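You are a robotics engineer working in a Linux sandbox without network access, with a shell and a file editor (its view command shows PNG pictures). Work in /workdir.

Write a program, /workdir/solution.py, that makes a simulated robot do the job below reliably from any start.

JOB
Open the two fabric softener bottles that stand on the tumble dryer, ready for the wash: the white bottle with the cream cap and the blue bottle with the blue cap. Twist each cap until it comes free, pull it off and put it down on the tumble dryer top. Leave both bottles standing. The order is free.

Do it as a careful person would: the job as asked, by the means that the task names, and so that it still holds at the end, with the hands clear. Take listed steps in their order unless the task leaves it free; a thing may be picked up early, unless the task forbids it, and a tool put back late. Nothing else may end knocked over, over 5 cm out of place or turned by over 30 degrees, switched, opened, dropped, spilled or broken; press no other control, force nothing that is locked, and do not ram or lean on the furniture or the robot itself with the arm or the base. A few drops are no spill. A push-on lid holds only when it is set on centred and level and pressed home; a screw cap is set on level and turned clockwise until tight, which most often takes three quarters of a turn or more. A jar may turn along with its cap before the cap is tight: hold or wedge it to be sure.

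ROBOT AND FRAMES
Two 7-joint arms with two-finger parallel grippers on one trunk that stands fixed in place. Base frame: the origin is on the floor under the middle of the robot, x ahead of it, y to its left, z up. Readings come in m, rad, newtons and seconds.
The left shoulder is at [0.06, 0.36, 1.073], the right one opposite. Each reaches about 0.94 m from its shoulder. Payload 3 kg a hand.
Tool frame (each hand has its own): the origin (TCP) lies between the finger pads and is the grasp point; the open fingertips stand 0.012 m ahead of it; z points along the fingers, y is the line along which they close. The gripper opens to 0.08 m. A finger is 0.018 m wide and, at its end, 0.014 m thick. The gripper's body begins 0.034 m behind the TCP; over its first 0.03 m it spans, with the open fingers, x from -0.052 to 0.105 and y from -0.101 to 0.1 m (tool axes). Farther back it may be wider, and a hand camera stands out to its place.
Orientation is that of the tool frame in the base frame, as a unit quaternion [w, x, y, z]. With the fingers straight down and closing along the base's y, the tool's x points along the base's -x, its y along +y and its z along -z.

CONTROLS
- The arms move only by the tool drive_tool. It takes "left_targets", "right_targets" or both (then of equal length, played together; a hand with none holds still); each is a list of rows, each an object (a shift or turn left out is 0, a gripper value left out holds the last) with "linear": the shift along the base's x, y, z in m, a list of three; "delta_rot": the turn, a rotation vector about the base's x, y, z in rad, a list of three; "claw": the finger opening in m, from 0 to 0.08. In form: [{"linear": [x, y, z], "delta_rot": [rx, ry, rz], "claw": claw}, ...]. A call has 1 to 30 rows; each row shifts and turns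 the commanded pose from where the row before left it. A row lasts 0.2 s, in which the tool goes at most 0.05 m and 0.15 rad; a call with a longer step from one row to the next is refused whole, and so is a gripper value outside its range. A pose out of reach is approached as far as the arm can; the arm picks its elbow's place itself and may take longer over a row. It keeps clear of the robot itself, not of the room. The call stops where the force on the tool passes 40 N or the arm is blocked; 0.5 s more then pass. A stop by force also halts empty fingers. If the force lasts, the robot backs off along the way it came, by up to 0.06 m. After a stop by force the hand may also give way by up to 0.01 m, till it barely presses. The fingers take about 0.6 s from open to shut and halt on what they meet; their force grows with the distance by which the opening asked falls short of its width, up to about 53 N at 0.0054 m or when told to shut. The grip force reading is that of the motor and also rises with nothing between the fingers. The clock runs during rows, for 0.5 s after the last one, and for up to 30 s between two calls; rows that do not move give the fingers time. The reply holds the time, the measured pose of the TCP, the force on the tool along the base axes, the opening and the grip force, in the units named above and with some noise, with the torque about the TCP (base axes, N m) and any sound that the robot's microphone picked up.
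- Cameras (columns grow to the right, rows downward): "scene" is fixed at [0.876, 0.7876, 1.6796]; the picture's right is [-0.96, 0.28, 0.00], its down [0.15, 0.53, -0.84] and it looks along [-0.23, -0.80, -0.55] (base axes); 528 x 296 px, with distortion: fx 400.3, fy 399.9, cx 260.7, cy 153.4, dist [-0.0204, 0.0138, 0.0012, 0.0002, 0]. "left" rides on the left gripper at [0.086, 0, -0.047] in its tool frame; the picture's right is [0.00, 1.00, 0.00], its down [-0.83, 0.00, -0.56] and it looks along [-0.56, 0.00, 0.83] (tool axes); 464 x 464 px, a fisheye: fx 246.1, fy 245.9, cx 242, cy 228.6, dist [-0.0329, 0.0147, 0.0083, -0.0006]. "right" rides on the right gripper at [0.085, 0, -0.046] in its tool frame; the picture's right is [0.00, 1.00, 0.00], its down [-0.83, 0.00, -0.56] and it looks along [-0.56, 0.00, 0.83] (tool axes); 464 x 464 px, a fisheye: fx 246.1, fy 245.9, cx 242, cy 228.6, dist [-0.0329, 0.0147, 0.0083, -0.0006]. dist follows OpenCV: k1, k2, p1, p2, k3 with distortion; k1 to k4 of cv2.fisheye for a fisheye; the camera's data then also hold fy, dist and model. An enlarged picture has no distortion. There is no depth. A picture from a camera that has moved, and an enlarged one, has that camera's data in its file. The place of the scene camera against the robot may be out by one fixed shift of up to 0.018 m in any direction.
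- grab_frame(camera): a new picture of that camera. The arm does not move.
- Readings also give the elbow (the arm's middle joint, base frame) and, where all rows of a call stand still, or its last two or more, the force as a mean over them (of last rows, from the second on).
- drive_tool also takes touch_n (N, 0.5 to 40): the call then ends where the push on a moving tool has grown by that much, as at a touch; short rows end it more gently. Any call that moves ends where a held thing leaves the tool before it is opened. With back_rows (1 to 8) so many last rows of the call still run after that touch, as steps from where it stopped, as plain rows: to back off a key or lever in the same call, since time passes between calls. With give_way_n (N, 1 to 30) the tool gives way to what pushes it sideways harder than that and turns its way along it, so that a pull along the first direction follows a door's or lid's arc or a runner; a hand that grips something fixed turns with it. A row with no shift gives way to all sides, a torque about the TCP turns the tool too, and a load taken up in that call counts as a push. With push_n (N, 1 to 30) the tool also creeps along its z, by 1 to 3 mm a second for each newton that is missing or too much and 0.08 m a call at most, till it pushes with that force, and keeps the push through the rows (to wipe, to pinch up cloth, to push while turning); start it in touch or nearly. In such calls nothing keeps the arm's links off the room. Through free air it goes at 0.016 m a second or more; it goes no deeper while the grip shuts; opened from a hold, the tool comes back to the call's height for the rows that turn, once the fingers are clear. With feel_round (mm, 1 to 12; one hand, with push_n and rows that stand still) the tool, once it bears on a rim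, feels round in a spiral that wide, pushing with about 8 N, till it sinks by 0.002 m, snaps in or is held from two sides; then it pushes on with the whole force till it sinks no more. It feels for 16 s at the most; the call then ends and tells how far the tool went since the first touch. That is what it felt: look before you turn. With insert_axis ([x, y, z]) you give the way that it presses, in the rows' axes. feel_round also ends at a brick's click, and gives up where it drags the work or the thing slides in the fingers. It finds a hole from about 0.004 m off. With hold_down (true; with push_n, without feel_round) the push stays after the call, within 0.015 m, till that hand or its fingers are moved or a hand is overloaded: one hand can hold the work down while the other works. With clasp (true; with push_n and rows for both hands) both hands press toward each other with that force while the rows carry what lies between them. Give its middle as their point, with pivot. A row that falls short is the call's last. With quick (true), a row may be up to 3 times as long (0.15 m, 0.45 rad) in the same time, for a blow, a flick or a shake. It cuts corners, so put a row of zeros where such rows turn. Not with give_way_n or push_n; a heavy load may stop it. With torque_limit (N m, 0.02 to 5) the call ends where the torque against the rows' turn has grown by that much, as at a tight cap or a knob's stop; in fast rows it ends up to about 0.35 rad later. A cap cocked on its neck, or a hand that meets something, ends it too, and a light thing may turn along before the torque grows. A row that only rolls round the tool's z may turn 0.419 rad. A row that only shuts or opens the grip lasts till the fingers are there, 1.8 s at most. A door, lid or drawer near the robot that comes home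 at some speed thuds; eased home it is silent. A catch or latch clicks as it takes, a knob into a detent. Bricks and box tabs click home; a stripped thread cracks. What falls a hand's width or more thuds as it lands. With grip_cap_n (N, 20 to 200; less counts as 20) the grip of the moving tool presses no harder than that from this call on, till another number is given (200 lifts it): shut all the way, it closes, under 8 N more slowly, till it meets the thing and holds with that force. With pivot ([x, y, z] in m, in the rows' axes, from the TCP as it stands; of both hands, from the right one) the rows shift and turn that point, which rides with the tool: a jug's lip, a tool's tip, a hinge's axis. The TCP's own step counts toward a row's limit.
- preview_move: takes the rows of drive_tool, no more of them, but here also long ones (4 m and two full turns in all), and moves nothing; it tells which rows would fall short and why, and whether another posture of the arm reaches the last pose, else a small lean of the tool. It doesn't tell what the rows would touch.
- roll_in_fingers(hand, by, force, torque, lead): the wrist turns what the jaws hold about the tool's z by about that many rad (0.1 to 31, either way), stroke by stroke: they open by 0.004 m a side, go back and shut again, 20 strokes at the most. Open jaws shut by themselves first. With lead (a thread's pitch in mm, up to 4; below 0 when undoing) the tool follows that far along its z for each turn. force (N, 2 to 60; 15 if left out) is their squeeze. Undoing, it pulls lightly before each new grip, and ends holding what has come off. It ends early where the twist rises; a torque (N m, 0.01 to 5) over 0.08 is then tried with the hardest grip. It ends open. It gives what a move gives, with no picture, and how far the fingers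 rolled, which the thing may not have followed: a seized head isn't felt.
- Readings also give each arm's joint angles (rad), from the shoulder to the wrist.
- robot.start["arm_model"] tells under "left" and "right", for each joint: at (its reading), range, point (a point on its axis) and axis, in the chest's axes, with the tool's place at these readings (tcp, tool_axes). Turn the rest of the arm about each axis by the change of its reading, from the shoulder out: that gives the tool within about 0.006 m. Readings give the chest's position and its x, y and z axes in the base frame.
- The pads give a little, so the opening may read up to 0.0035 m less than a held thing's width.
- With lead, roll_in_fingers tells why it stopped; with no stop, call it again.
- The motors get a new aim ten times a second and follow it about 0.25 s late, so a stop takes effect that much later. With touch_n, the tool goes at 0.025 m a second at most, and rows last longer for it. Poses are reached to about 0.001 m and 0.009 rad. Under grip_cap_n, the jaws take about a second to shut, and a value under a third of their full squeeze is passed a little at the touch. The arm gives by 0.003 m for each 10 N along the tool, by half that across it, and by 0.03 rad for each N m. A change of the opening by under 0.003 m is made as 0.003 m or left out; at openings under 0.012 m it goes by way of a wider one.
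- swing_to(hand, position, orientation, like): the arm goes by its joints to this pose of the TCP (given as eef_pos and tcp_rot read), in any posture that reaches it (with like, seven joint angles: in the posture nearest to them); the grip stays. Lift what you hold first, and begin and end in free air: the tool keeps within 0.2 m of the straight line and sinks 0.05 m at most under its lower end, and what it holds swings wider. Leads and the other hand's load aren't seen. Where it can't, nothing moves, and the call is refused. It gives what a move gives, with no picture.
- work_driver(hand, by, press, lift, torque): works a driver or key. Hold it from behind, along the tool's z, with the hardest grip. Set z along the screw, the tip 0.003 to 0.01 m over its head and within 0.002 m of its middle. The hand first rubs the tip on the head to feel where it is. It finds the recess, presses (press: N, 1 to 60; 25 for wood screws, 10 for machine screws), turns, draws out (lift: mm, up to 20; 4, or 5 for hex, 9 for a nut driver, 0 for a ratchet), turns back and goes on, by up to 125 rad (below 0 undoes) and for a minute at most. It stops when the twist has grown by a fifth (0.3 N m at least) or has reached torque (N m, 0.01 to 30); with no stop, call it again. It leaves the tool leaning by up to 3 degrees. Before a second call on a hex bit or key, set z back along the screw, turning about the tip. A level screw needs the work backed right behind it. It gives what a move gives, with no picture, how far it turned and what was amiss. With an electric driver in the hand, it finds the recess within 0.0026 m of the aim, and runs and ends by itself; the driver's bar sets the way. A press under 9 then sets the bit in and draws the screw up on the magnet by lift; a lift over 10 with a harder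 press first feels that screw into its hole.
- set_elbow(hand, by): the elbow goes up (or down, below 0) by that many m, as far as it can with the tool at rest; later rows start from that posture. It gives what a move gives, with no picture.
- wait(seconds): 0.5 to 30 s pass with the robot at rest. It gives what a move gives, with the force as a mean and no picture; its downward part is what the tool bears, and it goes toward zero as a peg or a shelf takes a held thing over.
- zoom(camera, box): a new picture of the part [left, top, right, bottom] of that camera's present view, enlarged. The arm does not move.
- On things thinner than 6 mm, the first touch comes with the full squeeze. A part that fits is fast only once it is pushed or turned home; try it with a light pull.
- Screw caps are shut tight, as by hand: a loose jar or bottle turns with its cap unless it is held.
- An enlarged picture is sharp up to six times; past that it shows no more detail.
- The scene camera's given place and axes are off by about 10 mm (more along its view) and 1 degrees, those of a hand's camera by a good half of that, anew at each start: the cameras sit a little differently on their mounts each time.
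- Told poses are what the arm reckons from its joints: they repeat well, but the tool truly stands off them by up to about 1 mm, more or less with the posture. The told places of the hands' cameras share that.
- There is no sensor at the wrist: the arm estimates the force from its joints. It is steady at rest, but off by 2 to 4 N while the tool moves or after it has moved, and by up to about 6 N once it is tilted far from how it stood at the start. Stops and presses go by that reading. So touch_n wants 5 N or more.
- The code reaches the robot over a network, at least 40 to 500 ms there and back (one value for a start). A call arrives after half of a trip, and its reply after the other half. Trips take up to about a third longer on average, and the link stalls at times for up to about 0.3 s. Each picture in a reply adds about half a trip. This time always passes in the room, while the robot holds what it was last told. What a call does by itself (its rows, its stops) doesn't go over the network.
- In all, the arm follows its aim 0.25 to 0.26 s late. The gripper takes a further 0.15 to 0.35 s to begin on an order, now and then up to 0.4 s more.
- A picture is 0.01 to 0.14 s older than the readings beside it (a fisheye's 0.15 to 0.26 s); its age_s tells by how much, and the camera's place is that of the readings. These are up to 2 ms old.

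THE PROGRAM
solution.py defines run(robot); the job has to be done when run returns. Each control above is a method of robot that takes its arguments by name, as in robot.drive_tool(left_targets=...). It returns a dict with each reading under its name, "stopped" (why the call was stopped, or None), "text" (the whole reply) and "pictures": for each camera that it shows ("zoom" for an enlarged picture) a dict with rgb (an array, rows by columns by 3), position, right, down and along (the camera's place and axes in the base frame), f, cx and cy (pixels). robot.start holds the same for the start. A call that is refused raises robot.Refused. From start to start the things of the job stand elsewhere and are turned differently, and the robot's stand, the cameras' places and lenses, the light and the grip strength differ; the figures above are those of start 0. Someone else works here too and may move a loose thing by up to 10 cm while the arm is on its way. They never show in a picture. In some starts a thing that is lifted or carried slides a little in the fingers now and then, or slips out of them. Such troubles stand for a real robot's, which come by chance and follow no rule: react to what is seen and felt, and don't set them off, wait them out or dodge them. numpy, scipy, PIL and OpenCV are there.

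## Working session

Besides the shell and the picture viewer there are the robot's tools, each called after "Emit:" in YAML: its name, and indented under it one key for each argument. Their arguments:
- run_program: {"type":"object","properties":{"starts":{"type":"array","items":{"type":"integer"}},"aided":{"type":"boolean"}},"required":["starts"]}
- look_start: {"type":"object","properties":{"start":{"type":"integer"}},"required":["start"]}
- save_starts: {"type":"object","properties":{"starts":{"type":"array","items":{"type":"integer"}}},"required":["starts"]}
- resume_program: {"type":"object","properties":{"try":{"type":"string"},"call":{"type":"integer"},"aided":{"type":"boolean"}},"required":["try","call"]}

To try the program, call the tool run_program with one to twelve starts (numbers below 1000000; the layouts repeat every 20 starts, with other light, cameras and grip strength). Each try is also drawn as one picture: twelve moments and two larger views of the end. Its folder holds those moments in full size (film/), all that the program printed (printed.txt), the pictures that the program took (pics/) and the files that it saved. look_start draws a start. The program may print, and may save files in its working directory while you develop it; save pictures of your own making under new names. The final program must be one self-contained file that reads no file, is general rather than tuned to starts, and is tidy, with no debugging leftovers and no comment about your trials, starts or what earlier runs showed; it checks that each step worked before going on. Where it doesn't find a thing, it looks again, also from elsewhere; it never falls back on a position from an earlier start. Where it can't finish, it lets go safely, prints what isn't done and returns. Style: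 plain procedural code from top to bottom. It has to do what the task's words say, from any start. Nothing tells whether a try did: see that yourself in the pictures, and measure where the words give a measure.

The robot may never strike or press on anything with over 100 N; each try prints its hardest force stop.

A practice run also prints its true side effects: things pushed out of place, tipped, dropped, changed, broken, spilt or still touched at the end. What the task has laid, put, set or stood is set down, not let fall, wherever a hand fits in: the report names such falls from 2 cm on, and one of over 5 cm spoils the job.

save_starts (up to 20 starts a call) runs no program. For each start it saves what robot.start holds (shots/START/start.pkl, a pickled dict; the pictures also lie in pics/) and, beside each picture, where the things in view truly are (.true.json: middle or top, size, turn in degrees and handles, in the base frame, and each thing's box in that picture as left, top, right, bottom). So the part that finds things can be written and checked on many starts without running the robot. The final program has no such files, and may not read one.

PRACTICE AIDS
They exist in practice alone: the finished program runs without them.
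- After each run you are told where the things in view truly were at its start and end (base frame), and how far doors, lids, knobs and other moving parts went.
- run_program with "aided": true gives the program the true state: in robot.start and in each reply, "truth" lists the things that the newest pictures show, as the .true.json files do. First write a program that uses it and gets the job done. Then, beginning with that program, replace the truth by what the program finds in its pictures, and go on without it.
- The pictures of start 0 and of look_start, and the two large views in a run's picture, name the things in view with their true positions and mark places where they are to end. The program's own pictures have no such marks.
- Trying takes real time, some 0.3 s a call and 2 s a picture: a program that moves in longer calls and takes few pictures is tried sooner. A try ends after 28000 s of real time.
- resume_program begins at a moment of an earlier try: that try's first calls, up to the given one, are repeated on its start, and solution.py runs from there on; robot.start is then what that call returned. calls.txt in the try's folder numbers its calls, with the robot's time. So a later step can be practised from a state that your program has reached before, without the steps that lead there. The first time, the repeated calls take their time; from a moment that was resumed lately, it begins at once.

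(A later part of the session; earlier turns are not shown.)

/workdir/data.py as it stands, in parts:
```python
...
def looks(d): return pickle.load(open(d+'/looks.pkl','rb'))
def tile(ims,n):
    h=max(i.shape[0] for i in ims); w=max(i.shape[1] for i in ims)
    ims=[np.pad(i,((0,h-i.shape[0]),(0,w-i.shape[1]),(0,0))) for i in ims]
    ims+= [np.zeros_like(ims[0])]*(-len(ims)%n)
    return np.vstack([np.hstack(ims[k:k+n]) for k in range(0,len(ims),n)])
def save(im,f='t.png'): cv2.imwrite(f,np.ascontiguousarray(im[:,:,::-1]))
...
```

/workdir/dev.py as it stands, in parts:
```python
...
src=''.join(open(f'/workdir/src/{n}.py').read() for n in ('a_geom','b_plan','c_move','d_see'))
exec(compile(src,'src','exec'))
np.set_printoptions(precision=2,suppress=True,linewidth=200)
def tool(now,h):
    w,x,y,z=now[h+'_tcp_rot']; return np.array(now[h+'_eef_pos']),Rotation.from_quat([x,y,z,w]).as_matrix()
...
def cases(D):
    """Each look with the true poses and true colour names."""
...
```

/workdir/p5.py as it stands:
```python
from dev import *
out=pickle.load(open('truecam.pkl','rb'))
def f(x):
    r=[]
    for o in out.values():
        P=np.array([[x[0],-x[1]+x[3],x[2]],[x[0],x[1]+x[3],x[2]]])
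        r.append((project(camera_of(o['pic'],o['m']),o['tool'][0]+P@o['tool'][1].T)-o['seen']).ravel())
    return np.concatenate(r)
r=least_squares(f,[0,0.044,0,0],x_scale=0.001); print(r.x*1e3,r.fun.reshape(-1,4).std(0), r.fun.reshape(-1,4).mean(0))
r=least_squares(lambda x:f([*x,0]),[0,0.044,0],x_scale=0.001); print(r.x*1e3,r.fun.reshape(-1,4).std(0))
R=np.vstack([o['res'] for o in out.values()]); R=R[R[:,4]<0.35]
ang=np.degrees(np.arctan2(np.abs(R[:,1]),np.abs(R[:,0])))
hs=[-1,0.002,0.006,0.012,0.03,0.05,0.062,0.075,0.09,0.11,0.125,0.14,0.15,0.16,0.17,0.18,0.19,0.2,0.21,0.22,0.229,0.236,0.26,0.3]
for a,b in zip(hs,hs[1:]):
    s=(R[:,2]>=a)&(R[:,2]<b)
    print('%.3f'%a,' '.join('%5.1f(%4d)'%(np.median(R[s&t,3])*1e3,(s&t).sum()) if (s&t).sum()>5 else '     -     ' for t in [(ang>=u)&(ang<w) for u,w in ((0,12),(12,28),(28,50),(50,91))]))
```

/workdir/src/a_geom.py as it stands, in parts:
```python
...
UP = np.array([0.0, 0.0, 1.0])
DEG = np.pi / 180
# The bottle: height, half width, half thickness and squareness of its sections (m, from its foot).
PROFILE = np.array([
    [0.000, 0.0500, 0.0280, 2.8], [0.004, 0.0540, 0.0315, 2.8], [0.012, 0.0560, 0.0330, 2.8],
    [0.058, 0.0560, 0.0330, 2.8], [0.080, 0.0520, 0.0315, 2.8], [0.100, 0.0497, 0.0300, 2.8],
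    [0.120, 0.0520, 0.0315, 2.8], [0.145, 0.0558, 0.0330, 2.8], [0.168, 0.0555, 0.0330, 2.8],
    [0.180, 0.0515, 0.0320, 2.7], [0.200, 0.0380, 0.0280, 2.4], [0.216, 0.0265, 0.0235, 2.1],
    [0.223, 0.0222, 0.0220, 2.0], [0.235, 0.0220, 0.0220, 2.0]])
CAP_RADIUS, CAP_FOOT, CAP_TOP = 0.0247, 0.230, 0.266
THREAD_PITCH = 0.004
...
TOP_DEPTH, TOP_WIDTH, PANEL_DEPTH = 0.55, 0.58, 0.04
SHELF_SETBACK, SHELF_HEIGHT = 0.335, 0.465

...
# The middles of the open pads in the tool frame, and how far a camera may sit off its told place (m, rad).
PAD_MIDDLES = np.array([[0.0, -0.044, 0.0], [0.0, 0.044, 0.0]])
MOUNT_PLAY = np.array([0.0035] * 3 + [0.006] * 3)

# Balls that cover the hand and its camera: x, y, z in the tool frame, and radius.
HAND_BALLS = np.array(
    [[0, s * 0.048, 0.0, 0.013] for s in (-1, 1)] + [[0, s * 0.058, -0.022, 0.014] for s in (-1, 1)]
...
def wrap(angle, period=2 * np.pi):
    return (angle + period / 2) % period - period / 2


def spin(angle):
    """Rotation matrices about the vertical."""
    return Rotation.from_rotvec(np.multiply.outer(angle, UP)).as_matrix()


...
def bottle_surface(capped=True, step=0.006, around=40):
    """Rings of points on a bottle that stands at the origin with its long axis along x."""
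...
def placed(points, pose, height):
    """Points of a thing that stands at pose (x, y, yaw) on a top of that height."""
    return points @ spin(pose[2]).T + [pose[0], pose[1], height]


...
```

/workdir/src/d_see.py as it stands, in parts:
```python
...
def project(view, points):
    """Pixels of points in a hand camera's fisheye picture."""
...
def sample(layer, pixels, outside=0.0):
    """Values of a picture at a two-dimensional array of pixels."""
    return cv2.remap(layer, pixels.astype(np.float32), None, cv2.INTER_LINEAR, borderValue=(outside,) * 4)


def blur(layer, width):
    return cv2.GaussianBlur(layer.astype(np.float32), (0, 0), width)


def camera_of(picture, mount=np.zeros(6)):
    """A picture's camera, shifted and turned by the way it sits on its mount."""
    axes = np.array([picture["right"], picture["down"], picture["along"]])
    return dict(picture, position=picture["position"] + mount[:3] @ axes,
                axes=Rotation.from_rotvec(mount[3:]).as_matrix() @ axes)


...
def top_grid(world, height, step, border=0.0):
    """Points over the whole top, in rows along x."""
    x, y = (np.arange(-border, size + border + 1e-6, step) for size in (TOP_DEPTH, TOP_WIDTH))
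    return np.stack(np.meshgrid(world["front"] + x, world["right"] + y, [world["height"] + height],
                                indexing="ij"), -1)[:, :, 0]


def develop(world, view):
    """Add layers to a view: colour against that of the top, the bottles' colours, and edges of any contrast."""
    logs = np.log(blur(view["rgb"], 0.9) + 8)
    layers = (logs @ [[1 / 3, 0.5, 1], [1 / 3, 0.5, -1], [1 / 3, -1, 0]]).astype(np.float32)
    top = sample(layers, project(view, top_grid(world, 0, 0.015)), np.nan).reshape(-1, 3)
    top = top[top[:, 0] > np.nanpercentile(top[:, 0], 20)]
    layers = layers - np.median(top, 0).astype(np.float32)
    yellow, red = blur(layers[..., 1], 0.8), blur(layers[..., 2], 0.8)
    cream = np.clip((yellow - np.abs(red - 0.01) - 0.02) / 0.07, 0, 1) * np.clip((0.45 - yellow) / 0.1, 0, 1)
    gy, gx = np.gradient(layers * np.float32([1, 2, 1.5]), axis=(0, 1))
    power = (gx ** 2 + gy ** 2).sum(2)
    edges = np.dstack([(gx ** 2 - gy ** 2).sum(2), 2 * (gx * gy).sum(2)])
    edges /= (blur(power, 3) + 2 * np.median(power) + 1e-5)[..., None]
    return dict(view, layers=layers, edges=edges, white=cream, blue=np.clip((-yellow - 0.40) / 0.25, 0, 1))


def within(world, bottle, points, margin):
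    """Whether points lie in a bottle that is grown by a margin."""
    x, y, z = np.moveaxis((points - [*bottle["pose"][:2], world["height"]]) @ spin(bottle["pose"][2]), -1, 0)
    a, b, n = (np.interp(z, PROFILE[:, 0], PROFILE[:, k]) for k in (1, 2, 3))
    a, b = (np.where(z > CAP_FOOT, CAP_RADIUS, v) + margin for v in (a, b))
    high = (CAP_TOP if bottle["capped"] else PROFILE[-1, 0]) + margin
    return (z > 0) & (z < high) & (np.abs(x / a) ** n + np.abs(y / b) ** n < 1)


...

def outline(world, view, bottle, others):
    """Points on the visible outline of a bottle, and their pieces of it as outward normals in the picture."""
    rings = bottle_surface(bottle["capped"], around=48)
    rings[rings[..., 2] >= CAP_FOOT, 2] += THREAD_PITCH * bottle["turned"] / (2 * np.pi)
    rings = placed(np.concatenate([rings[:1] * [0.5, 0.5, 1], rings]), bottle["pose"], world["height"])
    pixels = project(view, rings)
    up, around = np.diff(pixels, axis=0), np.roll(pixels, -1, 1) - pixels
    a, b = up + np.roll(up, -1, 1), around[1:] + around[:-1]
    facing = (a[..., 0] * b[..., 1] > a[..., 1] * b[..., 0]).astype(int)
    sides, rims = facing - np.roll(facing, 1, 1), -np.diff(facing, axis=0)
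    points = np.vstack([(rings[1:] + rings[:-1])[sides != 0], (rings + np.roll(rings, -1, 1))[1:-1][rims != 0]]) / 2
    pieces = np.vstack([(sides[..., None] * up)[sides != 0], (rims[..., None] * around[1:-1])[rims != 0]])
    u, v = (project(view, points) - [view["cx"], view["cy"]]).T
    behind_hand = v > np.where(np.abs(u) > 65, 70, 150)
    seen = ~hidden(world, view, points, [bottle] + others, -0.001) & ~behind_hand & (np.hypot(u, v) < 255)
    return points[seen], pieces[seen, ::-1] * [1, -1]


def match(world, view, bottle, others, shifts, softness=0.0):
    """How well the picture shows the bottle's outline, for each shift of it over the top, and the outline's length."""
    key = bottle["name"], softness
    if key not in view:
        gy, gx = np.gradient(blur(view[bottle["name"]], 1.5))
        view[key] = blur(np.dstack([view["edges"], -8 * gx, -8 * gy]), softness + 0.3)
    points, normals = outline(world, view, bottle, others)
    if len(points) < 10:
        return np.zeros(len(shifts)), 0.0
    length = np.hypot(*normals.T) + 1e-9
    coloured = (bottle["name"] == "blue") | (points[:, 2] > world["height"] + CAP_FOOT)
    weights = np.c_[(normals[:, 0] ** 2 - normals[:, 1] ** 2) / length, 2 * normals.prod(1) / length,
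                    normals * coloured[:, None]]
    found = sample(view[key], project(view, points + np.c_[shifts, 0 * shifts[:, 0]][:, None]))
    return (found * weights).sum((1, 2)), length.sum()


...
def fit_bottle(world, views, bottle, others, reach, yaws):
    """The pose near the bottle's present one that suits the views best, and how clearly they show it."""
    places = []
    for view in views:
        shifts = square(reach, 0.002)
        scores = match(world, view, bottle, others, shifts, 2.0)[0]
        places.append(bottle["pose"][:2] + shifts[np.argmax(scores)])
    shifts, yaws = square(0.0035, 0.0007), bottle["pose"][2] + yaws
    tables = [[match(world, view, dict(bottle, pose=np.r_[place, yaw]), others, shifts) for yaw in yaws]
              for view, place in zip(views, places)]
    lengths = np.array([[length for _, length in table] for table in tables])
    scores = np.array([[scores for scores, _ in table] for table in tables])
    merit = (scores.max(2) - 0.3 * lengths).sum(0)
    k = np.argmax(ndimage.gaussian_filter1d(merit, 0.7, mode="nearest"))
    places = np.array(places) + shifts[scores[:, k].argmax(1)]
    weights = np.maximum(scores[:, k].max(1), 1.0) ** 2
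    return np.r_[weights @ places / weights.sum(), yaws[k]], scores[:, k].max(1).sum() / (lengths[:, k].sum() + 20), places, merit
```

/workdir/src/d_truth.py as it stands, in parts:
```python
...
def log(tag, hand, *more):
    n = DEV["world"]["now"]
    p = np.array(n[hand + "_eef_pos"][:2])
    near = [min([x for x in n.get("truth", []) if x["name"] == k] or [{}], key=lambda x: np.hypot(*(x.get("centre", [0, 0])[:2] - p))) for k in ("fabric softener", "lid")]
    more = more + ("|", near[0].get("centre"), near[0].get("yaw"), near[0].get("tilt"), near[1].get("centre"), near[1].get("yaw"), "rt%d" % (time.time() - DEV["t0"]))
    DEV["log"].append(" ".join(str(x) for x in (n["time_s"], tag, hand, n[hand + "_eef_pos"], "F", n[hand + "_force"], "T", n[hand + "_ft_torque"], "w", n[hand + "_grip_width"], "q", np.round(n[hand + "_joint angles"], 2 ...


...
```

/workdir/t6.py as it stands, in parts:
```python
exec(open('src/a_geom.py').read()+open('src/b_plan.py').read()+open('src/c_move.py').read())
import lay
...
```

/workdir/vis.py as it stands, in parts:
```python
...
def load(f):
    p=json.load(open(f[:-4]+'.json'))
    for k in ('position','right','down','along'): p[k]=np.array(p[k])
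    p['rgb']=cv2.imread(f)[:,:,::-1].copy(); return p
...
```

```bash
cd /workdir && python3 - <<'E'
import re
s=open('src/a_geom.py').read()
a=s.index('PROFILE = np.array(['); b=s.index('CAP_RADIUS, CAP_FOOT')
s=s[:a]+'''PROFILE = np.array([
    [0.000, 0.0500, 0.0280, 2.6], [0.006, 0.0560, 0.0325, 2.6], [0.056, 0.0562, 0.0325, 2.6],
    [0.078, 0.0513, 0.0305, 2.6], [0.096, 0.0495, 0.0298, 2.6], [0.114, 0.0520, 0.0310, 2.6],
    [0.138, 0.0558, 0.0330, 2.6], [0.168, 0.0553, 0.0324, 2.6], [0.180, 0.0512, 0.0312, 2.5],
    [0.198, 0.0378, 0.0276, 2.3], [0.216, 0.0265, 0.0243, 2.1], [0.222, 0.0226, 0.0224, 2.0],
    [0.235, 0.0220, 0.0220, 2.0]])
'''+s[b:]
s=s.replace('CAP_TOP = 0.0247','CAP_TOP = 0.0246')
s=s.replace('PAD_MIDDLES = np.array([[0.0, -0.044, 0.0], [0.0, 0.044, 0.0]])','PAD_MIDDLES = np.array([[-0.0015, -0.0465, 0.003], [-0.0015, 0.0465, 0.003]])')
s=s.replace('MOUNT_PLAY = np.array([0.0035] * 3 + [0.006] * 3)','MOUNT_PLAY = np.array([0.0035, 0.0035, 0.008, 0.007, 0.007, 0.007])')
open('src/a_geom.py','w').write(s)
E
python3 p4.py > o1.txt; awk '{s+=$NF}END{print s/NR}' o1.txt; python3 p5.py | head -2; python3 - <<'E'
import sys; sys.path.insert(0,'/workdir')
from dev import *
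out=pickle.load(open('/workdir/truecam.pkl','rb'))
def f(x):
    r=[]
    for o in out.values():
        P=np.array([[x[0],-x[1],x[2]],[x[0],x[1],x[2]]])
        r.append((project(camera_of(o['pic'],o['m']),o['tool'][0]+P@o['tool'][1].T)-o['seen']).ravel())
    return np.array(r)
for y in (0.044,0.046,0.048,0.05):
    r=least_squares(lambda x:f([x[0],y,x[1]]).ravel(),[0,0],x_scale=0.001); R=r.fun.reshape(-1,4)
    print(y,r.x*1e3,'u',((R[:,0]+R[:,2])/2).std().round(2),'sep',(R[:,2]-R[:,0]).mean().round(2),(R[:,2]-R[:,0]).std().round(2),'v',((R[:,1]+R[:,3])/2).std().round(2),'roll',(R[:,1]-R[:,3]).std().round(2))
E
```

```text
0.897941
[-8.01 50.01  6.86  0.12] [1.62 2.84 1.21 2.35] [-0.05  0.15 -0.02 -0.2 ]
[-7.71 49.85  6.69] [1.61 2.85 1.2  2.36]
0.044 [3.31 0.18] u 1.16 sep -0.45 2.21 v 2.94 roll 1.25
0.046 [-0.45  2.4 ] u 1.0 sep -0.26 2.08 v 2.74 roll 1.23
0.048 [-4.22  4.62] u 0.92 sep -0.1 2.07 v 2.61 roll 1.23
0.05 [-7.99  6.85] u 0.93 sep 0.03 2.17 v 2.54 roll 1.23
```

```bash
cd /workdir && sed -i 's/^PAD_MIDDLES = .*/PAD_MIDDLES = np.array([[-0.0005, -0.046, 0.0024], [-0.0005, 0.046, 0.0024]])/' src/a_geom.py && cat > p6.py <<'E'
from dev import *
import sys,time
from multiprocessing import Pool
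def one(d):
    rng=np.random.default_rng(0); out=[]
    D=data.looks(d)
    for i,l,W,v in cases(D):
        if l['tag'] not in('look','after','around'): continue
        b=[b for b in W['bottles'] if b['target']][0]; oth=[o for o in W['bottles'] if o is not b]
        if not b['known']: continue
        tp,ta=tool(l['now'],l['camera']); t0=time.process_time()
        v=develop(W,v)
        e=rng.uniform(-1,1,3)*[0.007,0.007,7*DEG]
        pose,q=fit_bottle(W,[v],dict(b,pose=b['pose']+e),oth,0.016,np.arange(-15,15.1,2.5)*DEG)[:2]
        dt=time.process_time()-t0
        a=rng.uniform(0,6.3); e=np.r_[np.array([np.cos(a),np.sin(a)])*rng.uniform(0.03,0.1),0]
        q2=fit_bottle(W,[v],dict(b,pose=b['pose']+e),oth,0.016,np.arange(-15,15.1,2.5)*DEG)[1]
        hd=np.arctan2(ta[0,1],-ta[1,1]); err=(pose-b['pose']); ex=spin(hd)[:2,:2].T@err[:2]
        hold=ta[2,2]>-0.1; near=np.linalg.norm(tp-[*b['pose'][:2],0.97 if hold else 1.1])<(0.11 if hold else 0.07)
        kind='around' if l['tag']=='around' else ('hold' if hold else 'cap')+('near' if near else 'over')
        out.append((d[9:],i,b['name'],kind,ex[0]*1e3,ex[1]*1e3,err[2]/DEG,q,q2,dt))
    return out
if __name__=='__main__':
    cv2.setNumThreads(0)
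    R=sum(Pool(2).map(one,data.RUNS),[]); pickle.dump(R,open('p6.pkl','wb'))
    for n in ('blue','white'):
        for k in ('capover','capnear','around','holdover','holdnear'):
            A=np.array([r[4:] for r in R if r[2]==n and r[3]==k])
            print(n,k,len(A),'mean',A[:,:3].mean(0),'sd',A[:,:3].std(0),'max',np.abs(A[:,:3]).max(0),'q',np.percentile(A[:,3],[0,5,50]),'absent',np.percentile(A[:,4],[50,95,100]),'t%.2f'%A[:,5].mean())
    for r in R:
        if np.hypot(r[4],r[5])>4.5 or abs(r[6])>7: print(r[:4],np.array(r[4:9]))
E
export OMP_NUM_THREADS=1 OPENBLAS_NUM_THREADS=1; time python3 p6.py | head -70
```

```text
blue capover 144 mean [0.79 0.86 0.46] sd [1.79 1.28 4.47] max [ 5.59  3.86 16.73] q [1.16 1.41 1.83] absent [0.32 0.69 0.92] t0.07
blue capnear 89 mean [ 0.54  0.33 -1.04] sd [1.44 0.7  2.52] max [ 4.33  2.03 11.79] q [1.04 1.26 1.76] absent [0.28 0.62 0.79] t0.07
blue around 61 mean [-0.52 -0.03 -0.02] sd [0.93 0.71 2.75] max [ 3.16  1.58 13.68] q [0.94 1.08 1.48] absent [0.34 0.87 1.05] t0.07
blue holdover 34 mean [-2.4   0.73 -0.01] sd [1.32 1.1  1.69] max [5.78 2.83 3.08] q [1.85 1.9  2.08] absent [0.45 1.05 1.11] t0.07
blue holdnear 17 mean [7.99 0.31 0.87] sd [4.98 1.11 3.56] max [21.26  2.28  9.23] q [1.14 1.19 1.34] absent [0.33 0.79 0.91] t0.07
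white capover 90 mean [1.6  0.08 0.16] sd [1.15 0.78 2.22] max [5.67 2.22 7.42] q [1.18 1.48 1.79] absent [0.25 0.55 0.66] t0.07
white capnear 62 mean [ 1.14 -0.01  0.17] sd [1.04 0.65 2.4 ] max [2.88 1.7  6.52] q [1.21 1.47 1.83] absent [0.25 0.44 0.51] t0.07
white around 43 mean [ 0.61 -0.09 -0.41] sd [1.05 0.54 2.39] max [2.47 1.46 6.76] q [0.84 0.95 1.38] absent [0.3  0.45 0.66] t0.07
white holdover 34 mean [-1.06  0.72 -0.62] sd [1.76 0.87 2.57] max [4.33 2.73 5.57] q [1.46 1.47 1.8 ] absent [0.39 0.61 0.68] t0.07
white holdnear 17 mean [-3.25 -0.06 -0.25] sd [2.66 0.95 2.83] max [12.4   1.78  9.43] q [0.64 0.64 0.97] absent [0.28 0.39 0.39] t0.07
('start0', 10, 'blue', 'holdover') [-5.78 -0.95  3.08  2.03  0.43]
('start0', 14, 'blue', 'holdover') [-5.31 -0.8   2.95  1.85  1.  ]
('start0', 34, 'white', 'holdnear') [-5.4   1.48  1.77  1.09  0.28]
('start1', 14, 'blue', 'holdnear') [21.26  1.42  7.95  1.2   0.4 ]
('start1', 15, 'blue', 'capover') [ 0.77  1.11 -8.68  1.93  0.28]
('start2', 7, 'blue', 'capover') [ 4.31  1.52 -1.43  1.67  0.59]
('start2', 11, 'blue', 'holdnear') [ 9.25 -1.78 -2.61  1.31  0.32]
('start2', 12, 'blue', 'capover') [ 2.94  0.15 11.73  1.52  0.26]
('start2', 20, 'white', 'capover') [ 5.67  0.2  -3.81  1.77  0.44]
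('start10', 22, 'white', 'holdnear') [-12.4    1.78   9.43   0.75   0.29]
('start12', 17, 'blue', 'holdnear') [ 6.53  0.08 -2.23  1.3   0.76]
('start12', 18, 'blue', 'capover') [ 1.68 -0.6  14.15  1.41  0.6 ]
('start3', 12, 'blue', 'holdnear') [15.6   0.84  9.23  1.2   0.28]
('start3', 14, 'blue', 'capnear') [ 2.72  0.38 -7.05  1.31  0.41]
('start4', 17, 'blue', 'capover') [ 1.65  0.33 15.27  1.38  0.22]
('start5', 12, 'blue', 'capnear') [-0.04 -0.47 -8.27  2.44  0.17]
('start5', 20, 'blue', 'holdnear') [ 7.04 -0.9  -1.31  1.34  0.91]
('start5', 21, 'blue', 'capover') [2.45 0.91 9.17 1.53 0.21]
('start5', 43, 'blue', 'capover') [0.18 0.55 9.98 1.77 0.4 ]
('start6', 24, 'blue', 'holdnear') [9.55 1.33 1.05 1.23 0.27]
('start6', 47, 'blue', 'capover') [-0.2   0.92 -7.58  1.8   0.07]
('start7', 16, 'blue', 'holdnear') [10.01 -0.68  1.72  1.34  0.14]
('start7', 17, 'blue', 'capover') [ 2.38 -1.26 10.27  1.63  0.36]
('start8', 17, 'blue', 'capover') [-0.07  1.19 10.27  1.57  0.3 ]
('start8', 41, 'white', 'capover') [-1.32  1.81  7.42  1.81  0.29]
('start9', 12, 'blue', 'holdnear') [ 6.88  0.86 -0.77  1.46  0.33]
('start9', 13, 'blue', 'capover') [ 3.06 -0.15  9.89  1.62  0.46]
('start9', 16, 'blue', 'holdover') [-4.55 -1.16  1.72  2.1   0.09]
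('start9', 35, 'blue', 'capover') [ -0.62   0.55 -10.12   1.64   0.27]
('start11', 24, 'blue', 'capover') [ 3.01 -0.93 11.05  1.28  0.17]
('start11', 26, 'blue', 'holdnear') [ 8.86  0.95 -3.38  1.21  0.24]
('start11', 27, 'blue', 'capover') [ 4.66 -1.49 16.73  1.16  0.38]
('start13', 12, 'blue', 'holdnear') [ 5.78  0.06 -0.77  1.5   0.37]
('start13', 15, 'blue', 'around') [ -0.55   1.54 -13.68   1.08   0.41]
('start13', 17, 'blue', 'capover') [ 1.17 -0.51  7.77  1.71  0.36]
('start14', 12, 'blue', 'holdnear') [ 9.56 -1.13 -0.77  1.38  0.4 ]
('start14', 20, 'blue', 'capover') [ 5.59 -0.87  1.19  1.73  0.61]
('start15', 8, 'blue', 'capnear') [  1.54   1.01 -11.79   1.42   0.38]
('start15', 12, 'blue', 'holdnear') [11.05  0.7   6.73  1.14  0.28]
('start15', 13, 'blue', 'capover') [0.39 0.61 9.89 1.49 0.31]
('start15', 22, 'white', 'holdnear') [-4.55  0.29 -0.57  1.09  0.32]
('start15', 27, 'blue', 'capover') [ 0.95 -2.27 11.73  1.49  0.45]
('start16', 12, 'blue', 'holdnear') [ 6.94 -0.53 -0.77  1.44  0.31]
('start16', 13, 'blue', 'capover') [ 1.8  -1.5   9.89  1.66  0.43]
real	0m49.445s
user	1m4.684s
sys	0m3.743s
```

```bash
cd /workdir && python3 - <<'E'
s=open('src/d_see.py').read()
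a=s.index('def develop('); b=s.index('def within(')
s=s[:a]+'''def develop(world, view):
    """Add layers to a view: colour against that of the top, the bottles' colours, and edges of any contrast."""
    rgb = blur(view["rgb"], 0.9) + 8
    top = sample(rgb, project(view, top_grid(world, 0, 0.015))).reshape(-1, 3)
    rgb /= np.median(top[top.sum(1) >= np.percentile(top.sum(1), 25)], 0) + 1
    colour = (np.log(blur(rgb, 0.8)) @ COLOUR_AXES).astype(np.float32)
    yellow, red = colour[..., 1], colour[..., 2]
    cream = np.clip((yellow - np.abs(red - 0.01) - 0.02) / 0.07, 0, 1) * np.clip((0.45 - yellow) / 0.1, 0, 1)
    gy, gx = np.gradient(rgb @ COLOUR_AXES * [1, 2, 1.5], axis=(0, 1))
    power = (gx ** 2 + gy ** 2).sum(2)
    edges = np.dstack([(gx ** 2 - gy ** 2).sum(2), 2 * (gx * gy).sum(2)])
    edges /= (blur(power, 3) + 2 * np.median(power) + 1e-5)[..., None]
    return dict(view, colour=colour, edges=edges, white=cream, blue=np.clip((-yellow - 0.35) / 0.25, 0, 1))


'''+s[b:]
open('src/d_see.py','w').write(s)
s=open('src/a_geom.py').read()
s=s.replace('\n# Balls that cover','''# From red, green and blue to brightness, yellowness and redness.
COLOUR_AXES = np.array([[1 / 3, 0.5, 1], [1 / 3, 0.5, -1], [1 / 3, -1, 0]])

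# Balls that cover''')
open('src/a_geom.py','w').write(s)
s=open('p6.py').read()
s=s.replace("if not b['known']: continue","if not b['known']: continue\n        held=any(h!=l['camera'] for h in l['engaged'])")
s=s.replace("e=rng.uniform(-1,1,3)*[0.007,0.007,7*DEG]","e=rng.uniform(-1,1,3)*[0.007,0.007,(2 if held else 7)*DEG]")
s=s.replace("oth,0.016,np.arange(-15,15.1,2.5)*DEG)[:2]","oth,0.016,np.zeros(1) if held else np.arange(-15,15.1,2.5)*DEG)[:2]")
s=s.replace("q2=fit_bottle(W,[v],dict(b,pose=b['pose']+e),oth,0.016,np.arange(-15,15.1,2.5)*DEG)[1]","q2=fit_bottle(W,[v],dict(b,pose=b['pose']+e),oth,0.016,np.arange(-15,15.1,5)*DEG)[1]")
open('p6.py','w').write(s)
E
export OMP_NUM_THREADS=1 OPENBLAS_NUM_THREADS=1; time python3 p6.py | head -40
```

```text
blue capover 144 mean [ 0.77  0.79 -0.06] sd [1.56 1.17 1.39] max [4.91 3.84 3.84] q [1.17 1.61 2.03] absent [0.3  0.66 0.86] t0.08
blue capnear 89 mean [0.44 0.28 0.06] sd [1.26 0.64 1.66] max [3.7  1.65 5.78] q [0.98 1.4  2.04] absent [0.27 0.58 0.89] t0.07
blue around 61 mean [-0.33  0.05  0.16] sd [1.01 0.58 2.63] max [ 3.41  1.33 10.77] q [0.91 1.   1.44] absent [0.3  0.72 0.95] t0.07
blue holdover 34 mean [-2.12  0.72 -0.23] sd [1.45 0.99 1.22] max [5.78 2.63 3.08] q [2.1  2.12 2.33] absent [0.43 0.94 0.98] t0.08
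blue holdnear 17 mean [3.39 0.4  1.17] sd [5.37 0.96 4.35] max [19.16  2.12 12.95] q [0.85 1.   1.44] absent [0.35 0.71 0.9 ] t0.08
white capover 90 mean [1.55 0.14 0.3 ] sd [1.08 0.82 1.92] max [4.68 2.82 7.42] q [1.25 1.45 1.87] absent [0.25 0.55 0.68] t0.07
white capnear 62 mean [1.03 0.01 0.67] sd [1.07 0.68 2.16] max [2.88 1.7  6.42] q [1.05 1.33 1.91] absent [0.25 0.45 0.47] t0.07
white around 43 mean [ 0.6  -0.09 -0.22] sd [1.11 0.56 2.06] max [2.82 1.39 6.76] q [0.88 0.94 1.37] absent [0.3  0.45 0.56] t0.07
white holdover 34 mean [-1.19  0.7  -1.06] sd [1.74 0.95 1.79] max [4.9  2.73 4.27] q [1.57 1.66 1.9 ] absent [0.42 0.64 0.72] t0.07
white holdnear 17 mean [-2.78 -0.11 -0.54] sd [1.34 0.94 1.9 ] max [4.84 2.21 4.27] q [0.71 0.75 1.04] absent [0.3  0.38 0.4 ] t0.07
('start0', 10, 'blue', 'holdover') [-5.78 -0.95  3.08  2.24  0.47]
('start0', 14, 'blue', 'holdover') [-5.47 -0.12  2.95  2.1   0.92]
('start0', 34, 'white', 'holdnear') [-4.84  2.21  4.27  1.2   0.27]
('start1', 14, 'blue', 'holdnear') [19.16  2.12 12.95  0.85  0.44]
('start2', 20, 'white', 'capover') [ 4.68  0.12 -1.31  1.89  0.44]
('start3', 12, 'blue', 'holdnear') [14.73  1.3   9.23  1.03  0.35]
('start5', 13, 'blue', 'around') [-1.34 -0.51 -7.61  2.04  0.46]
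('start5', 20, 'blue', 'holdnear') [4.9  0.29 1.19 1.45 0.9 ]
('start5', 27, 'blue', 'around') [ -0.73  -0.8  -10.77   2.45   0.34]
('start6', 24, 'blue', 'holdnear') [ 5.84 -0.15 -3.95  1.24  0.22]
('start8', 41, 'white', 'capover') [-1.32  1.81  7.42  2.05  0.29]
('start14', 20, 'blue', 'capover') [ 4.91 -1.04  1.19  1.96  0.65]
('start15', 21, 'white', 'holdover') [-4.9   0.61 -0.83  1.87  0.52]
('start15', 22, 'white', 'holdnear') [-4.54 -0.41 -0.57  1.22  0.33]
real	0m38.035s
user	0m53.676s
sys	0m6.085s
```

```bash
cd /workdir && python3 - <<'E'
s=open('src/d_see.py').read()
s=s.replace('''    length = np.hypot(*normals.T) + 1e-9
    coloured = (bottle["name"] == "blue") | (points[:, 2] > world["height"] + CAP_FOOT)
''','''    on_cap = points[:, 2] > world["height"] + CAP_FOOT
    normals *= np.where(on_cap, CAPW, 1.0)[:, None]
    length, coloured = np.hypot(*normals.T) + 1e-9, on_cap | (bottle["name"] == "blue")
''')
open('src/d_see.py','w').write(s)
E
export OMP_NUM_THREADS=1 OPENBLAS_NUM_THREADS=1; sed -i 's/^exec(compile/import os; CAPW=float(os.environ.get("CAPW",1))\nexec(compile/' dev.py; CAPW=3 python3 p6.py | head -10; python3 - <<'E'
import pickle,numpy as np
R=pickle.load(open('/workdir/p6.pkl','rb'))
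np.set_printoptions(precision=1,suppress=True,linewidth=200)
for d in dict.fromkeys(r[0] for r in R):
    print(d,np.array([r[4] for r in R if r[0]==d and r[3]=='capnear']))
E
```

```text
blue capover 144 mean [ 0.63  0.7  -0.13] sd [1.62 1.09 1.46] max [4.45 3.84 3.84] q [1.48 1.77 2.21] absent [0.32 0.81 1.09] t0.08
blue capnear 89 mean [0.43 0.25 0.09] sd [1.3  0.63 1.88] max [3.7  1.65 5.78] q [1.31 1.51 2.13] absent [0.31 0.59 0.65] t0.07
blue around 61 mean [-0.75 -0.19 -0.25] sd [1.82 0.8  4.2 ] max [ 8.98  3.3  18.23] q [0.87 1.02 1.44] absent [0.36 0.61 1.04] t0.07
blue holdover 34 mean [-2.1   0.68 -0.08] sd [1.49 0.99 1.22] max [5.78 2.62 3.08] q [2.16 2.33 2.64] absent [0.47 0.87 0.99] t0.08
blue holdnear 17 mean [ 2.93  0.13 -0.16] sd [4.2  0.95 3.01] max [14.73  1.83  9.23] q [0.94 0.96 1.4 ] absent [0.33 0.71 0.89] t0.08
white capover 90 mean [1.57 0.09 0.19] sd [1.11 0.81 1.95] max [4.68 2.82 7.42] q [1.22 1.8  2.41] absent [0.3  0.59 0.73] t0.07
white capnear 62 mean [1.02 0.   0.75] sd [1.04 0.66 2.25] max [2.88 1.7  6.42] q [1.33 1.44 2.4 ] absent [0.33 0.51 0.66] t0.07
white around 43 mean [ 0.52 -0.09 -0.57] sd [1.04 0.57 2.07] max [2.58 1.42 6.76] q [0.84 1.1  1.64] absent [0.35 0.57 0.63] t0.07
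white holdover 34 mean [-1.27  0.57 -1.06] sd [1.74 0.94 2.29] max [4.9  2.73 6.08] q [1.96 2.   2.46] absent [0.41 0.65 0.78] t0.08
white holdnear 17 mean [-2.6  -0.12 -0.69] sd [1.31 0.98 1.96] max [4.15 2.25 4.27] q [0.87 0.93 1.17] absent [0.28 0.5  0.53] t0.08
start0 [-1.1  1.6  1.4  2.6  0.6 -1.   0.4 -1.3  1.6  1.7 -1.9  2.2]
start1 [ 1.8  0.7 -0.   0.6  1.2  0.5  0.2  1.7]
start2 [2.5 2.5 1.3 2.9 2.2 2.4 1.1 2.1]
start10 [-0.2  3.1  0.5 -0.7  2.1  0.4  2.4]
start12 [-0.9 -0.6 -1.4  0.7 -1.   0.7  2.1  1.2  0.5  1.3 -1.2 -0. ]
start3 [-0.1  2.2 -0.1  1.4  0.9  1.3  0.6  0.4]
start4 [ 1.2  1.1  0.3 -0.2  1.   0.9  0.6  0.8 -0.2]
start5 [ 1.7 -0.  -1.  -0.6  0.5  0.   2.4  1.1 -0.1  0.3]
start6 [-0.3  0.4  1.   3.3  1.3  0.1  1.5  2.9  1.4  0.2  0.7]
start7 [ 1.3  0.2  1.7 -0.3  0.5  1.   0.5 -0.3  0.6]
start8 [-1.1 -1.1 -2.4  0.9 -1.1 -1.5 -1.6 -1.8 -1.1 -2.   1.1 -1.6  1.5]
start9 [ 0.9  0.7 -0.7  0.2  0.9  0.4 -0.9  0.4]
start11 [1.9 1.  1.9 3.7 2.9 3.5 1.3 1.9]
start13 [0.7 2.2 0.7 1.  2.5 1.7 1.6 0.4 1.2]
start14 [ 1.   1.6  0.9  1.7 -0.3  1.3]
start15 [ 1.3  0.7  1.5 -1.8  1.5 -0.4]
start16 [-1.5  1.   1.4 -0.8  0.6 -0.9 -0.8]
```

```bash
cd /workdir && sed -i 's/^PAD_MIDDLES = .*/PAD_MIDDLES = np.array([[-0.0012, -0.046, 0.0024], [-0.0012, 0.046, 0.0024]])/' src/a_geom.py && sed -i 's/CAPW, 1.0/2.5, 1.0/' src/d_see.py && cat > p7.py <<'E'
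from dev import *
import matplotlib
E
cat > p7.py <<'E'
from dev import *
rows=[]
for d in [data.RUNS[i] for i in (3,6,12,16)]:
    D=data.looks(d); ims=[]
    for i,l,W,v in cases(D):
        if l['tag'] in('survey0','survey1'):
            G=top_grid(W,0,0.0022,0.09)[::-1,::-1]
            im=sample(v['rgb'],project(v,G)).astype(float); m=np.median(im)
            ims.append((128+(im-m)*2.2*128/m).clip(0,255).astype(np.uint8))
    rows.append(np.hstack(ims))
data.save(np.vstack(rows))
E
python3 p7.py
```

```text
(no output)
```

View /workdir/t.png

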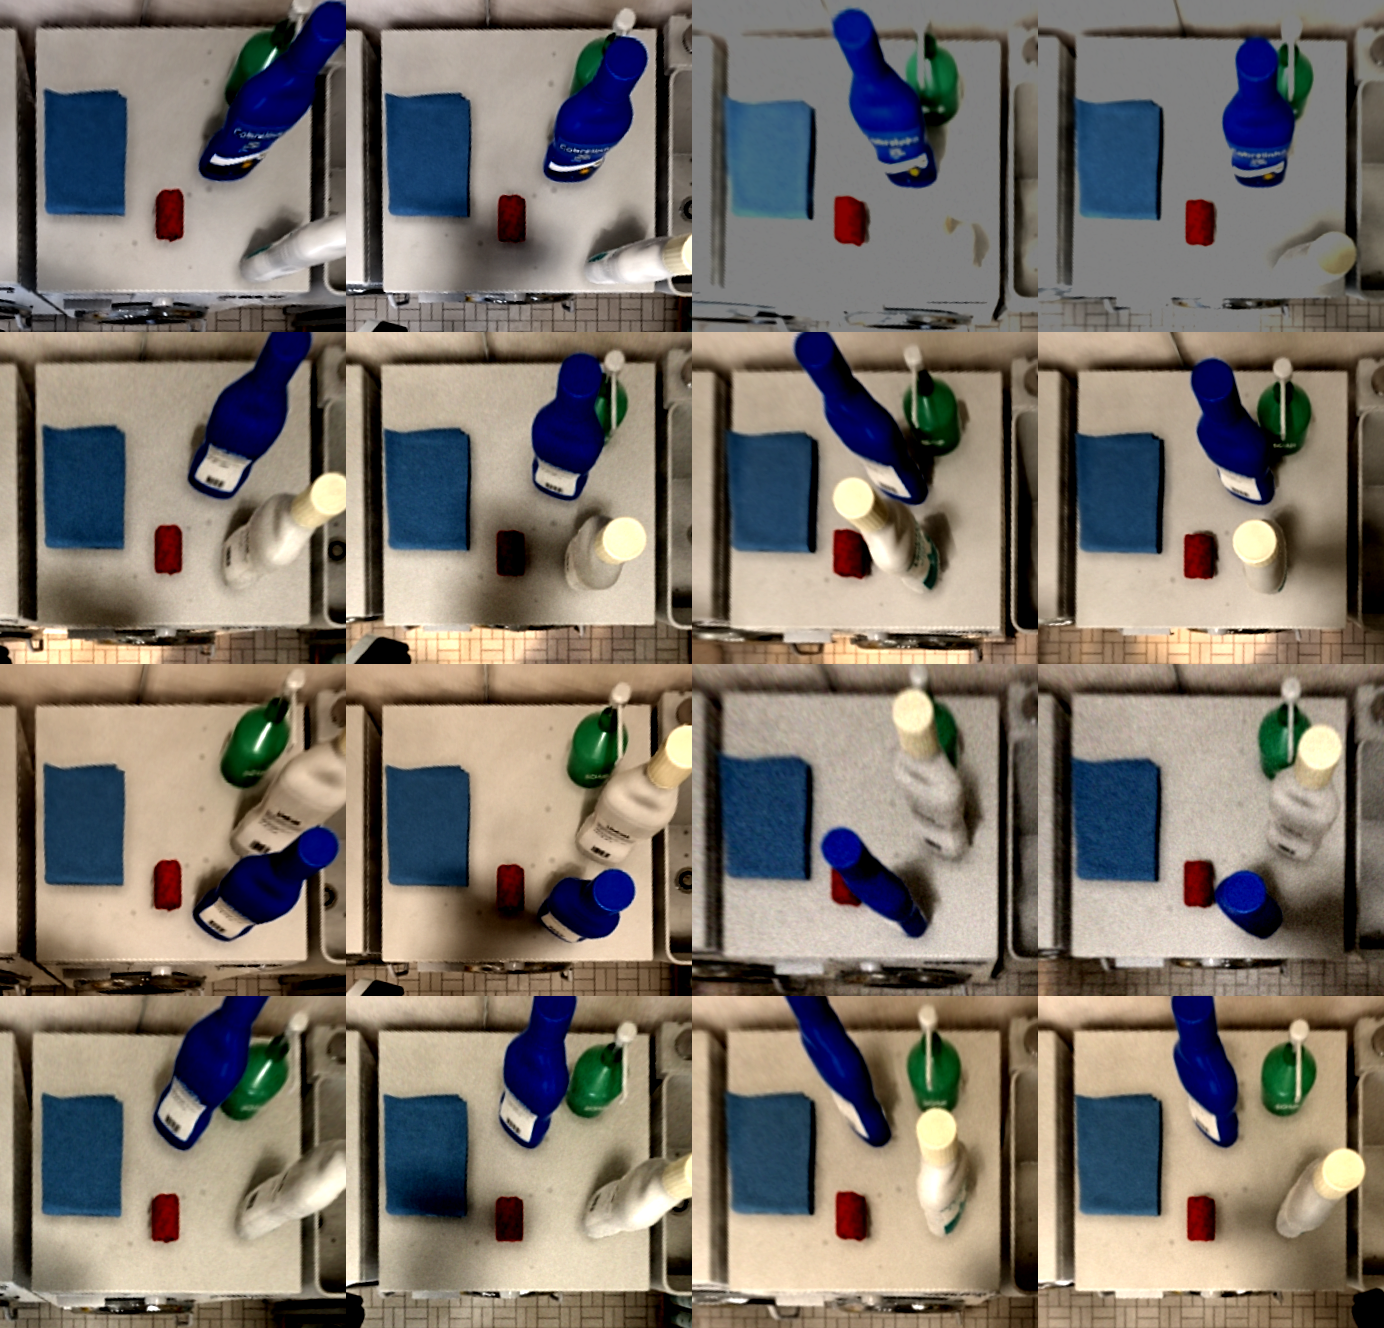

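```bash
cd /workdir && python3 - <<'E'
s=open('src/d_see.py').read()
s=s.replace('''    u, v = (project(view, points) - [view["cx"], view["cy"]]).T
    behind_hand = v > np.where(np.abs(u) > 65, 70, 150)
    seen = ~hidden(world, view, points, [bottle] + others, -0.001) & ~behind_hand & (np.hypot(u, v) < 255)
''','''    seen = in_sight(view, project(view, points)) & ~hidden(world, view, points, [bottle] + others)
''')
a=s.index('def within('); b=s.index('def outline(')
s=s[:a]+'''def in_sight(view, pixels):
    """Whether pixels lie in the picture and clear of the hand itself."""
    u, v = np.moveaxis(pixels - [view["cx"], view["cy"]], -1, 0)
    inside = ((pixels > 1) & (pixels < np.array(view["rgb"].shape[1::-1]) - 2)).all(-1)
    return inside & (np.hypot(u, v) < 255) & (v < np.where(np.abs(u) > 65, 70, 150))


def hidden(world, view, points, bottles):
    """Whether one of these bottles stands between the camera and each point."""
    rays = points[:, None] + np.linspace(0, 1, 50)[:, None] ** 1.5 * (view["position"] - points)[:, None]
    blocked = np.zeros(len(points), bool)
    for bottle in bottles:
        x, y, z = np.moveaxis((rays - [*bottle["pose"][:2], world["height"]]) @ spin(bottle["pose"][2]), -1, 0)
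        a, b, n = (np.interp(z, PROFILE[:, 0], PROFILE[:, k]) for k in (1, 2, 3))
        a, b = (np.where(z > CAP_FOOT, CAP_RADIUS, v) - 0.001 for v in (a, b))
        high = (CAP_TOP if bottle["capped"] else PROFILE[-1, 0]) - 0.001
        blocked |= ((z > 0) & (z < high) & (np.abs(x / a) ** n + np.abs(y / b) ** n < 1)).any(1)
    return blocked


def past_bottles(world, view):
    """A layer that is 1 where the picture shows neither a bottle nor the hand."""
    rows, columns = view["rgb"].shape[:2]
    layer = in_sight(view, np.dstack(np.meshgrid(np.arange(columns), np.arange(rows)))).astype(np.uint8)
    for bottle in world["bottles"]:
        pixels = project(view, placed(bottle_surface(bottle["capped"]), bottle["pose"], world["height"]))
        for k in range(0, len(pixels) - 1, 3):
            cv2.fillConvexPoly(layer, cv2.convexHull(pixels[k:k + 4].reshape(-1, 2).astype(np.int32)), 0)
    return cv2.erode(layer, np.ones((11, 11), np.uint8)).astype(np.float32)


'''+s[b:]
s=s.replace(''' / (lengths[:, k].sum() + 20), places, merit''',''' / (lengths[:, k].sum() + 20)''')
s+='''

def find_top(world, views):
    """Shift the top to where the views show its bright rectangle; gives how clearly they do."""
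    step, border = 0.004, 0.22
    grid, slopes = top_grid(world, 0, step, border), np.zeros(1)
    for view in views:
        pixels = project(view, grid)
        light = blur(sample(view["colour"][..., 0], pixels), 1.0)
        slopes = slopes + np.clip(np.gradient(light), -0.04, 0.04) * in_sight(view, pixels) / (0.04 * len(views))
    rim = np.zeros((2, round((TOP_DEPTH + 2 * RIM) / step) + 1, round((TOP_WIDTH + 2 * RIM) / step) + 1), np.float32)
    rim[0, 0], rim[0, -1], rim[1, :, 0], rim[1, :, -1] = 1, -1, 1, -1
    fits = sum(cv2.matchTemplate(slope.astype(np.float32), side, cv2.TM_CCORR) for slope, side in zip(slopes, rim))
    fits = blur(fits, 1.0) / np.abs(rim).sum()
    world["front"], world["right"] = grid[np.unravel_index(np.argmax(fits), fits.shape)][:2] + RIM
    return fits.max()


def peaks(scores, count):
    """The indices of the highest local maxima."""
    found = np.argwhere(scores == ndimage.maximum_filter(scores, 11))
    return [tuple(index) for index in found[np.argsort(-scores[tuple(found.T)])[:count]]]


def spots(layer):
    """What stands out in a layer of 4 mm cells at the size of a cap."""
    return blur(layer, 3) - blur(layer, 8)


def find_bottle(world, views, bottle, others):
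    """Search the whole top for a capped bottle; gives its pose and how clearly the views show it."""
    heights = (0.25,) if bottle["name"] == "white" else (0.255, 0.22, 0.17)
    layers = [sample(view[bottle["name"]], project(view, top_grid(world, height, 0.004, 0.02)))
              for view in views for height in heights]
    grid, found = top_grid(world, 0, 0.004, 0.02), []
    for index in peaks(spots(np.mean(layers, 0)), 3):
        guess = dict(bottle, pose=np.r_[grid[index][:2], 0.0])
        found.append(fit_bottle(world, views, guess, others, 0.016, np.arange(0, 180, 12) * DEG))
    guess = dict(bottle, pose=max(found, key=lambda fit: fit[1])[0])
    return fit_bottle(world, views, guess, others, 0.012, np.arange(-24, 25, 2) * DEG)


def find_clutter(world, views):
    """Points in all the coloured things on the top; the tall ones get a wide berth for pale parts that stick out."""
    heights, step = np.arange(0.004, 0.135, 0.01), 0.008
    grid = top_grid(world, 0, step)
    cells = grid + heights[:, None, None, None] * UP
    bare, coloured = np.zeros(cells.shape[:3], int), np.zeros(cells.shape[:3], int)
    for view in views:
        vivid = np.hypot(view["colour"][..., 1] / 0.3, view["colour"][..., 2] / 0.16) > 1
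        vivid = ndimage.binary_fill_holes(ndimage.binary_closing(vivid, np.ones((7, 7))))
        pixels = project(view, cells.reshape(-1, *grid.shape[1:]))
        layers = np.dstack([past_bottles(world, view), vivid, ndimage.binary_dilation(vivid, iterations=2)])
        seen, on, near = np.moveaxis(sample(layers.astype(np.float32), pixels).reshape(cells.shape) > 0.5, -1, 0)
        bare += seen & ~near
        coloured += seen & on
    solid = np.logical_and.accumulate((bare == 0) & (coloured > 0), 0)
    solid &= ndimage.binary_opening(solid[1], np.ones((2, 2)))
    points = [cells[solid]]
    labels, count = ndimage.label(solid[np.searchsorted(heights, TALL)])
    for k in range(1, count + 1):
        if (labels == k).sum() > 12:
            points.append(grid[np.linalg.norm(grid - grid[labels == k].mean(0), axis=-1) < BERTH] + TALL_TOP * UP)
    return np.vstack(points)
'''
open('src/d_see.py','w').write(s)
s=open('src/a_geom.py').read()
s=s.replace('SHELF_SETBACK, SHELF_HEIGHT','RIM = 0.01\nTALL, TALL_TOP, BERTH = 0.09, 0.16, 0.095\nSHELF_SETBACK, SHELF_HEIGHT',1)
open('src/a_geom.py','w').write(s)
E
cat > p8.py <<'E'
from dev import *
import sys,time,lay
from multiprocessing import Pool
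def one(d):
    D=data.looks(d); C=[c for c in cases(D) if c[1]['tag'] in('rest','survey0','survey1')]
    T=C[0][2]; t0=time.process_time()
    W={'front':0.60,'right':-0.29,'height':0.85,'bottles':[]}
    V=[develop(W,c[3]) for c in C]
    q=find_top(W,V); s='%s top %s q%.2f'%(d[9:],np.array([W['front']-T['front'],W['right']-T['right']])*1e3,q)
    V=[develop(W,c[3]) for c in C]; t1=time.process_time()
    for n in ('blue','white'):
        b={'name':n,'capped':True,'turned':0.0,'cap_at':None}
        b['pose'],q=find_bottle(W,V[2:],b,W['bottles']); W['bottles'].append(b)
        t=[x for x in T['bottles'] if x['name']==n][0]['pose']
        s+=' | %s %s q%.2f'%(n,np.r_[(b['pose']-t)[:2]*1e3,wrap(b['pose'][2]-t[2],np.pi)/DEG].round(1),q)
    t2=time.process_time(); W['clutter']=P=find_clutter(W,V)
    s+=' t %.1f %.1f %.1f'%(t1-t0,t2-t1,time.process_time()-t2)
    im=np.full((320,320,3),255,np.uint8); px=lambda p:(int(310-(p[1]-T['right'])*500),int(300-(p[0]-T['front'])*500))
    for p in P[np.argsort(P[:,2])]:
        h=p[2]-0.85
        if h<0.15: cv2.rectangle(im,px(p+.004),px(p-.004),tuple(int(c) for c in cv2.applyColorMap(np.uint8([[h*1900]]),cv2.COLORMAP_JET)[0,0][::-1]),-1)
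        else: cv2.circle(im,px(p),0,(0,0,0),-1)
    t=np.array([T['front']+.275,T['right']+.29])
    for c,z in (([-0.135,0.02],(0.10,0.06)),([0.003,0.191],(0.26,0.18)),([0.145,-0.16],(0.1,0.1)),([0,0],(.55,.58))): cv2.rectangle(im,px(t+c+np.array(z)/2),px(t+c-np.array(z)/2),(0,0,0),1)
    for b in T['bottles']: cv2.polylines(im,[np.array([px(p) for p in placed(bottle_surface()[2],b['pose'],0)])],True,(255,0,255))
    cv2.putText(im,d[14:],(5,15),0,0.5,(0,0,0))
    return s,im,W
if __name__=='__main__':
    cv2.setNumThreads(0)
    R=Pool(2).map(one,data.RUNS)
    for r in R: print(r[0])
    data.save(data.tile([r[1] for r in R][1:],4)); pickle.dump([r[2] for r in R],open('worlds.pkl','wb'))
E
export OMP_NUM_THREADS=1 OPENBLAS_NUM_THREADS=1; time python3 p8.py
```

```text
start0 top [-2.  4.] q0.54 | blue [-0.3  2.7 -2. ] q2.55 | white [0.9 0.6 5. ] q2.03 t 0.4 1.6 0.2
start1 top [-2.  0.] q0.62 | blue [ 2.2 -4.4 -1. ] q2.61 | white [ 0.2 -2.3  0. ] q2.04 t 0.4 1.6 0.2
start2 top [2. 8.] q0.68 | blue [ 1.3  3.  -4. ] q2.31 | white [ 0.7  3.8 -0. ] q1.94 t 0.4 1.5 0.2
start10 top [0. 0.] q0.52 | blue [ 4.2 -2.8  0. ] q2.47 | white [ 3.3 -1.9 -3. ] q1.49 t 0.5 1.6 0.2
start12 top [-2.  4.] q0.71 | blue [ 1.2  2.9 -3. ] q2.57 | white [ 1.7  2.1 -2. ] q1.69 t 0.4 1.7 0.2
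start3 top [-2.  4.] q0.74 | blue [ 1.3  0.3 -2. ] q2.34 | white [0.5 0.7 1. ] q2.02 t 0.4 1.7 0.2
start4 top [-2. -2.] q0.63 | blue [ 2.6 -1.7 -4. ] q2.51 | white [ 1.8 -1.4  3. ] q1.93 t 0.4 1.5 0.2
start5 top [2. 4.] q0.70 | blue [4.4 1.4 1. ] q2.69 | white [3.5 0.8 0. ] q1.99 t 0.4 1.7 0.2
start6 top [0. 6.] q0.68 | blue [ 1.8  3.3 -1. ] q2.44 | white [ 1.4  2.4 -4. ] q1.97 t 0.4 1.7 0.2
start7 top [-2.  0.] q0.68 | blue [ 0.8 -0.7  2. ] q2.51 | white [-0.3 -1.1  0. ] q1.95 t 0.4 1.7 0.2
start8 top [-2. 10.] q0.64 | blue [1.6 6.2 0. ] q2.47 | white [0.4 5.  2. ] q1.63 t 0.4 1.7 0.2
start9 top [-2.  4.] q0.65 | blue [ 0.   1.4 -1. ] q2.55 | white [ 0.9 -0.1  0. ] q1.97 t 0.4 1.7 0.2
start11 top [-4.  8.] q0.68 | blue [-0.4  2.6  1. ] q2.30 | white [-0.3  3.4 -2. ] q1.77 t 0.4 1.6 0.2
start13 top [-2.  4.] q0.71 | blue [ 0.9  0.7 -1. ] q2.31 | white [0.9 0.2 3. ] q2.00 t 0.4 1.6 0.2
start14 top [2. 2.] q0.68 | blue [3.2 1.8 4. ] q2.49 | white [ 2.2 -1.4  1. ] q2.14 t 0.4 1.7 0.2
start15 top [-6.  4.] q0.66 | blue [-1.9  2.6 -2. ] q2.49 | white [-0.6  2.4 -3. ] q1.95 t 0.4 1.5 0.2
start16 top [-2.  6.] q0.62 | blue [-0.4  3.8 -5. ] q2.47 | white [-0.3  4.   0. ] q2.04 t 0.4 1.6 0.2
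real	3m25.704s
user	4m37.488s
sys	0m1.655s
```

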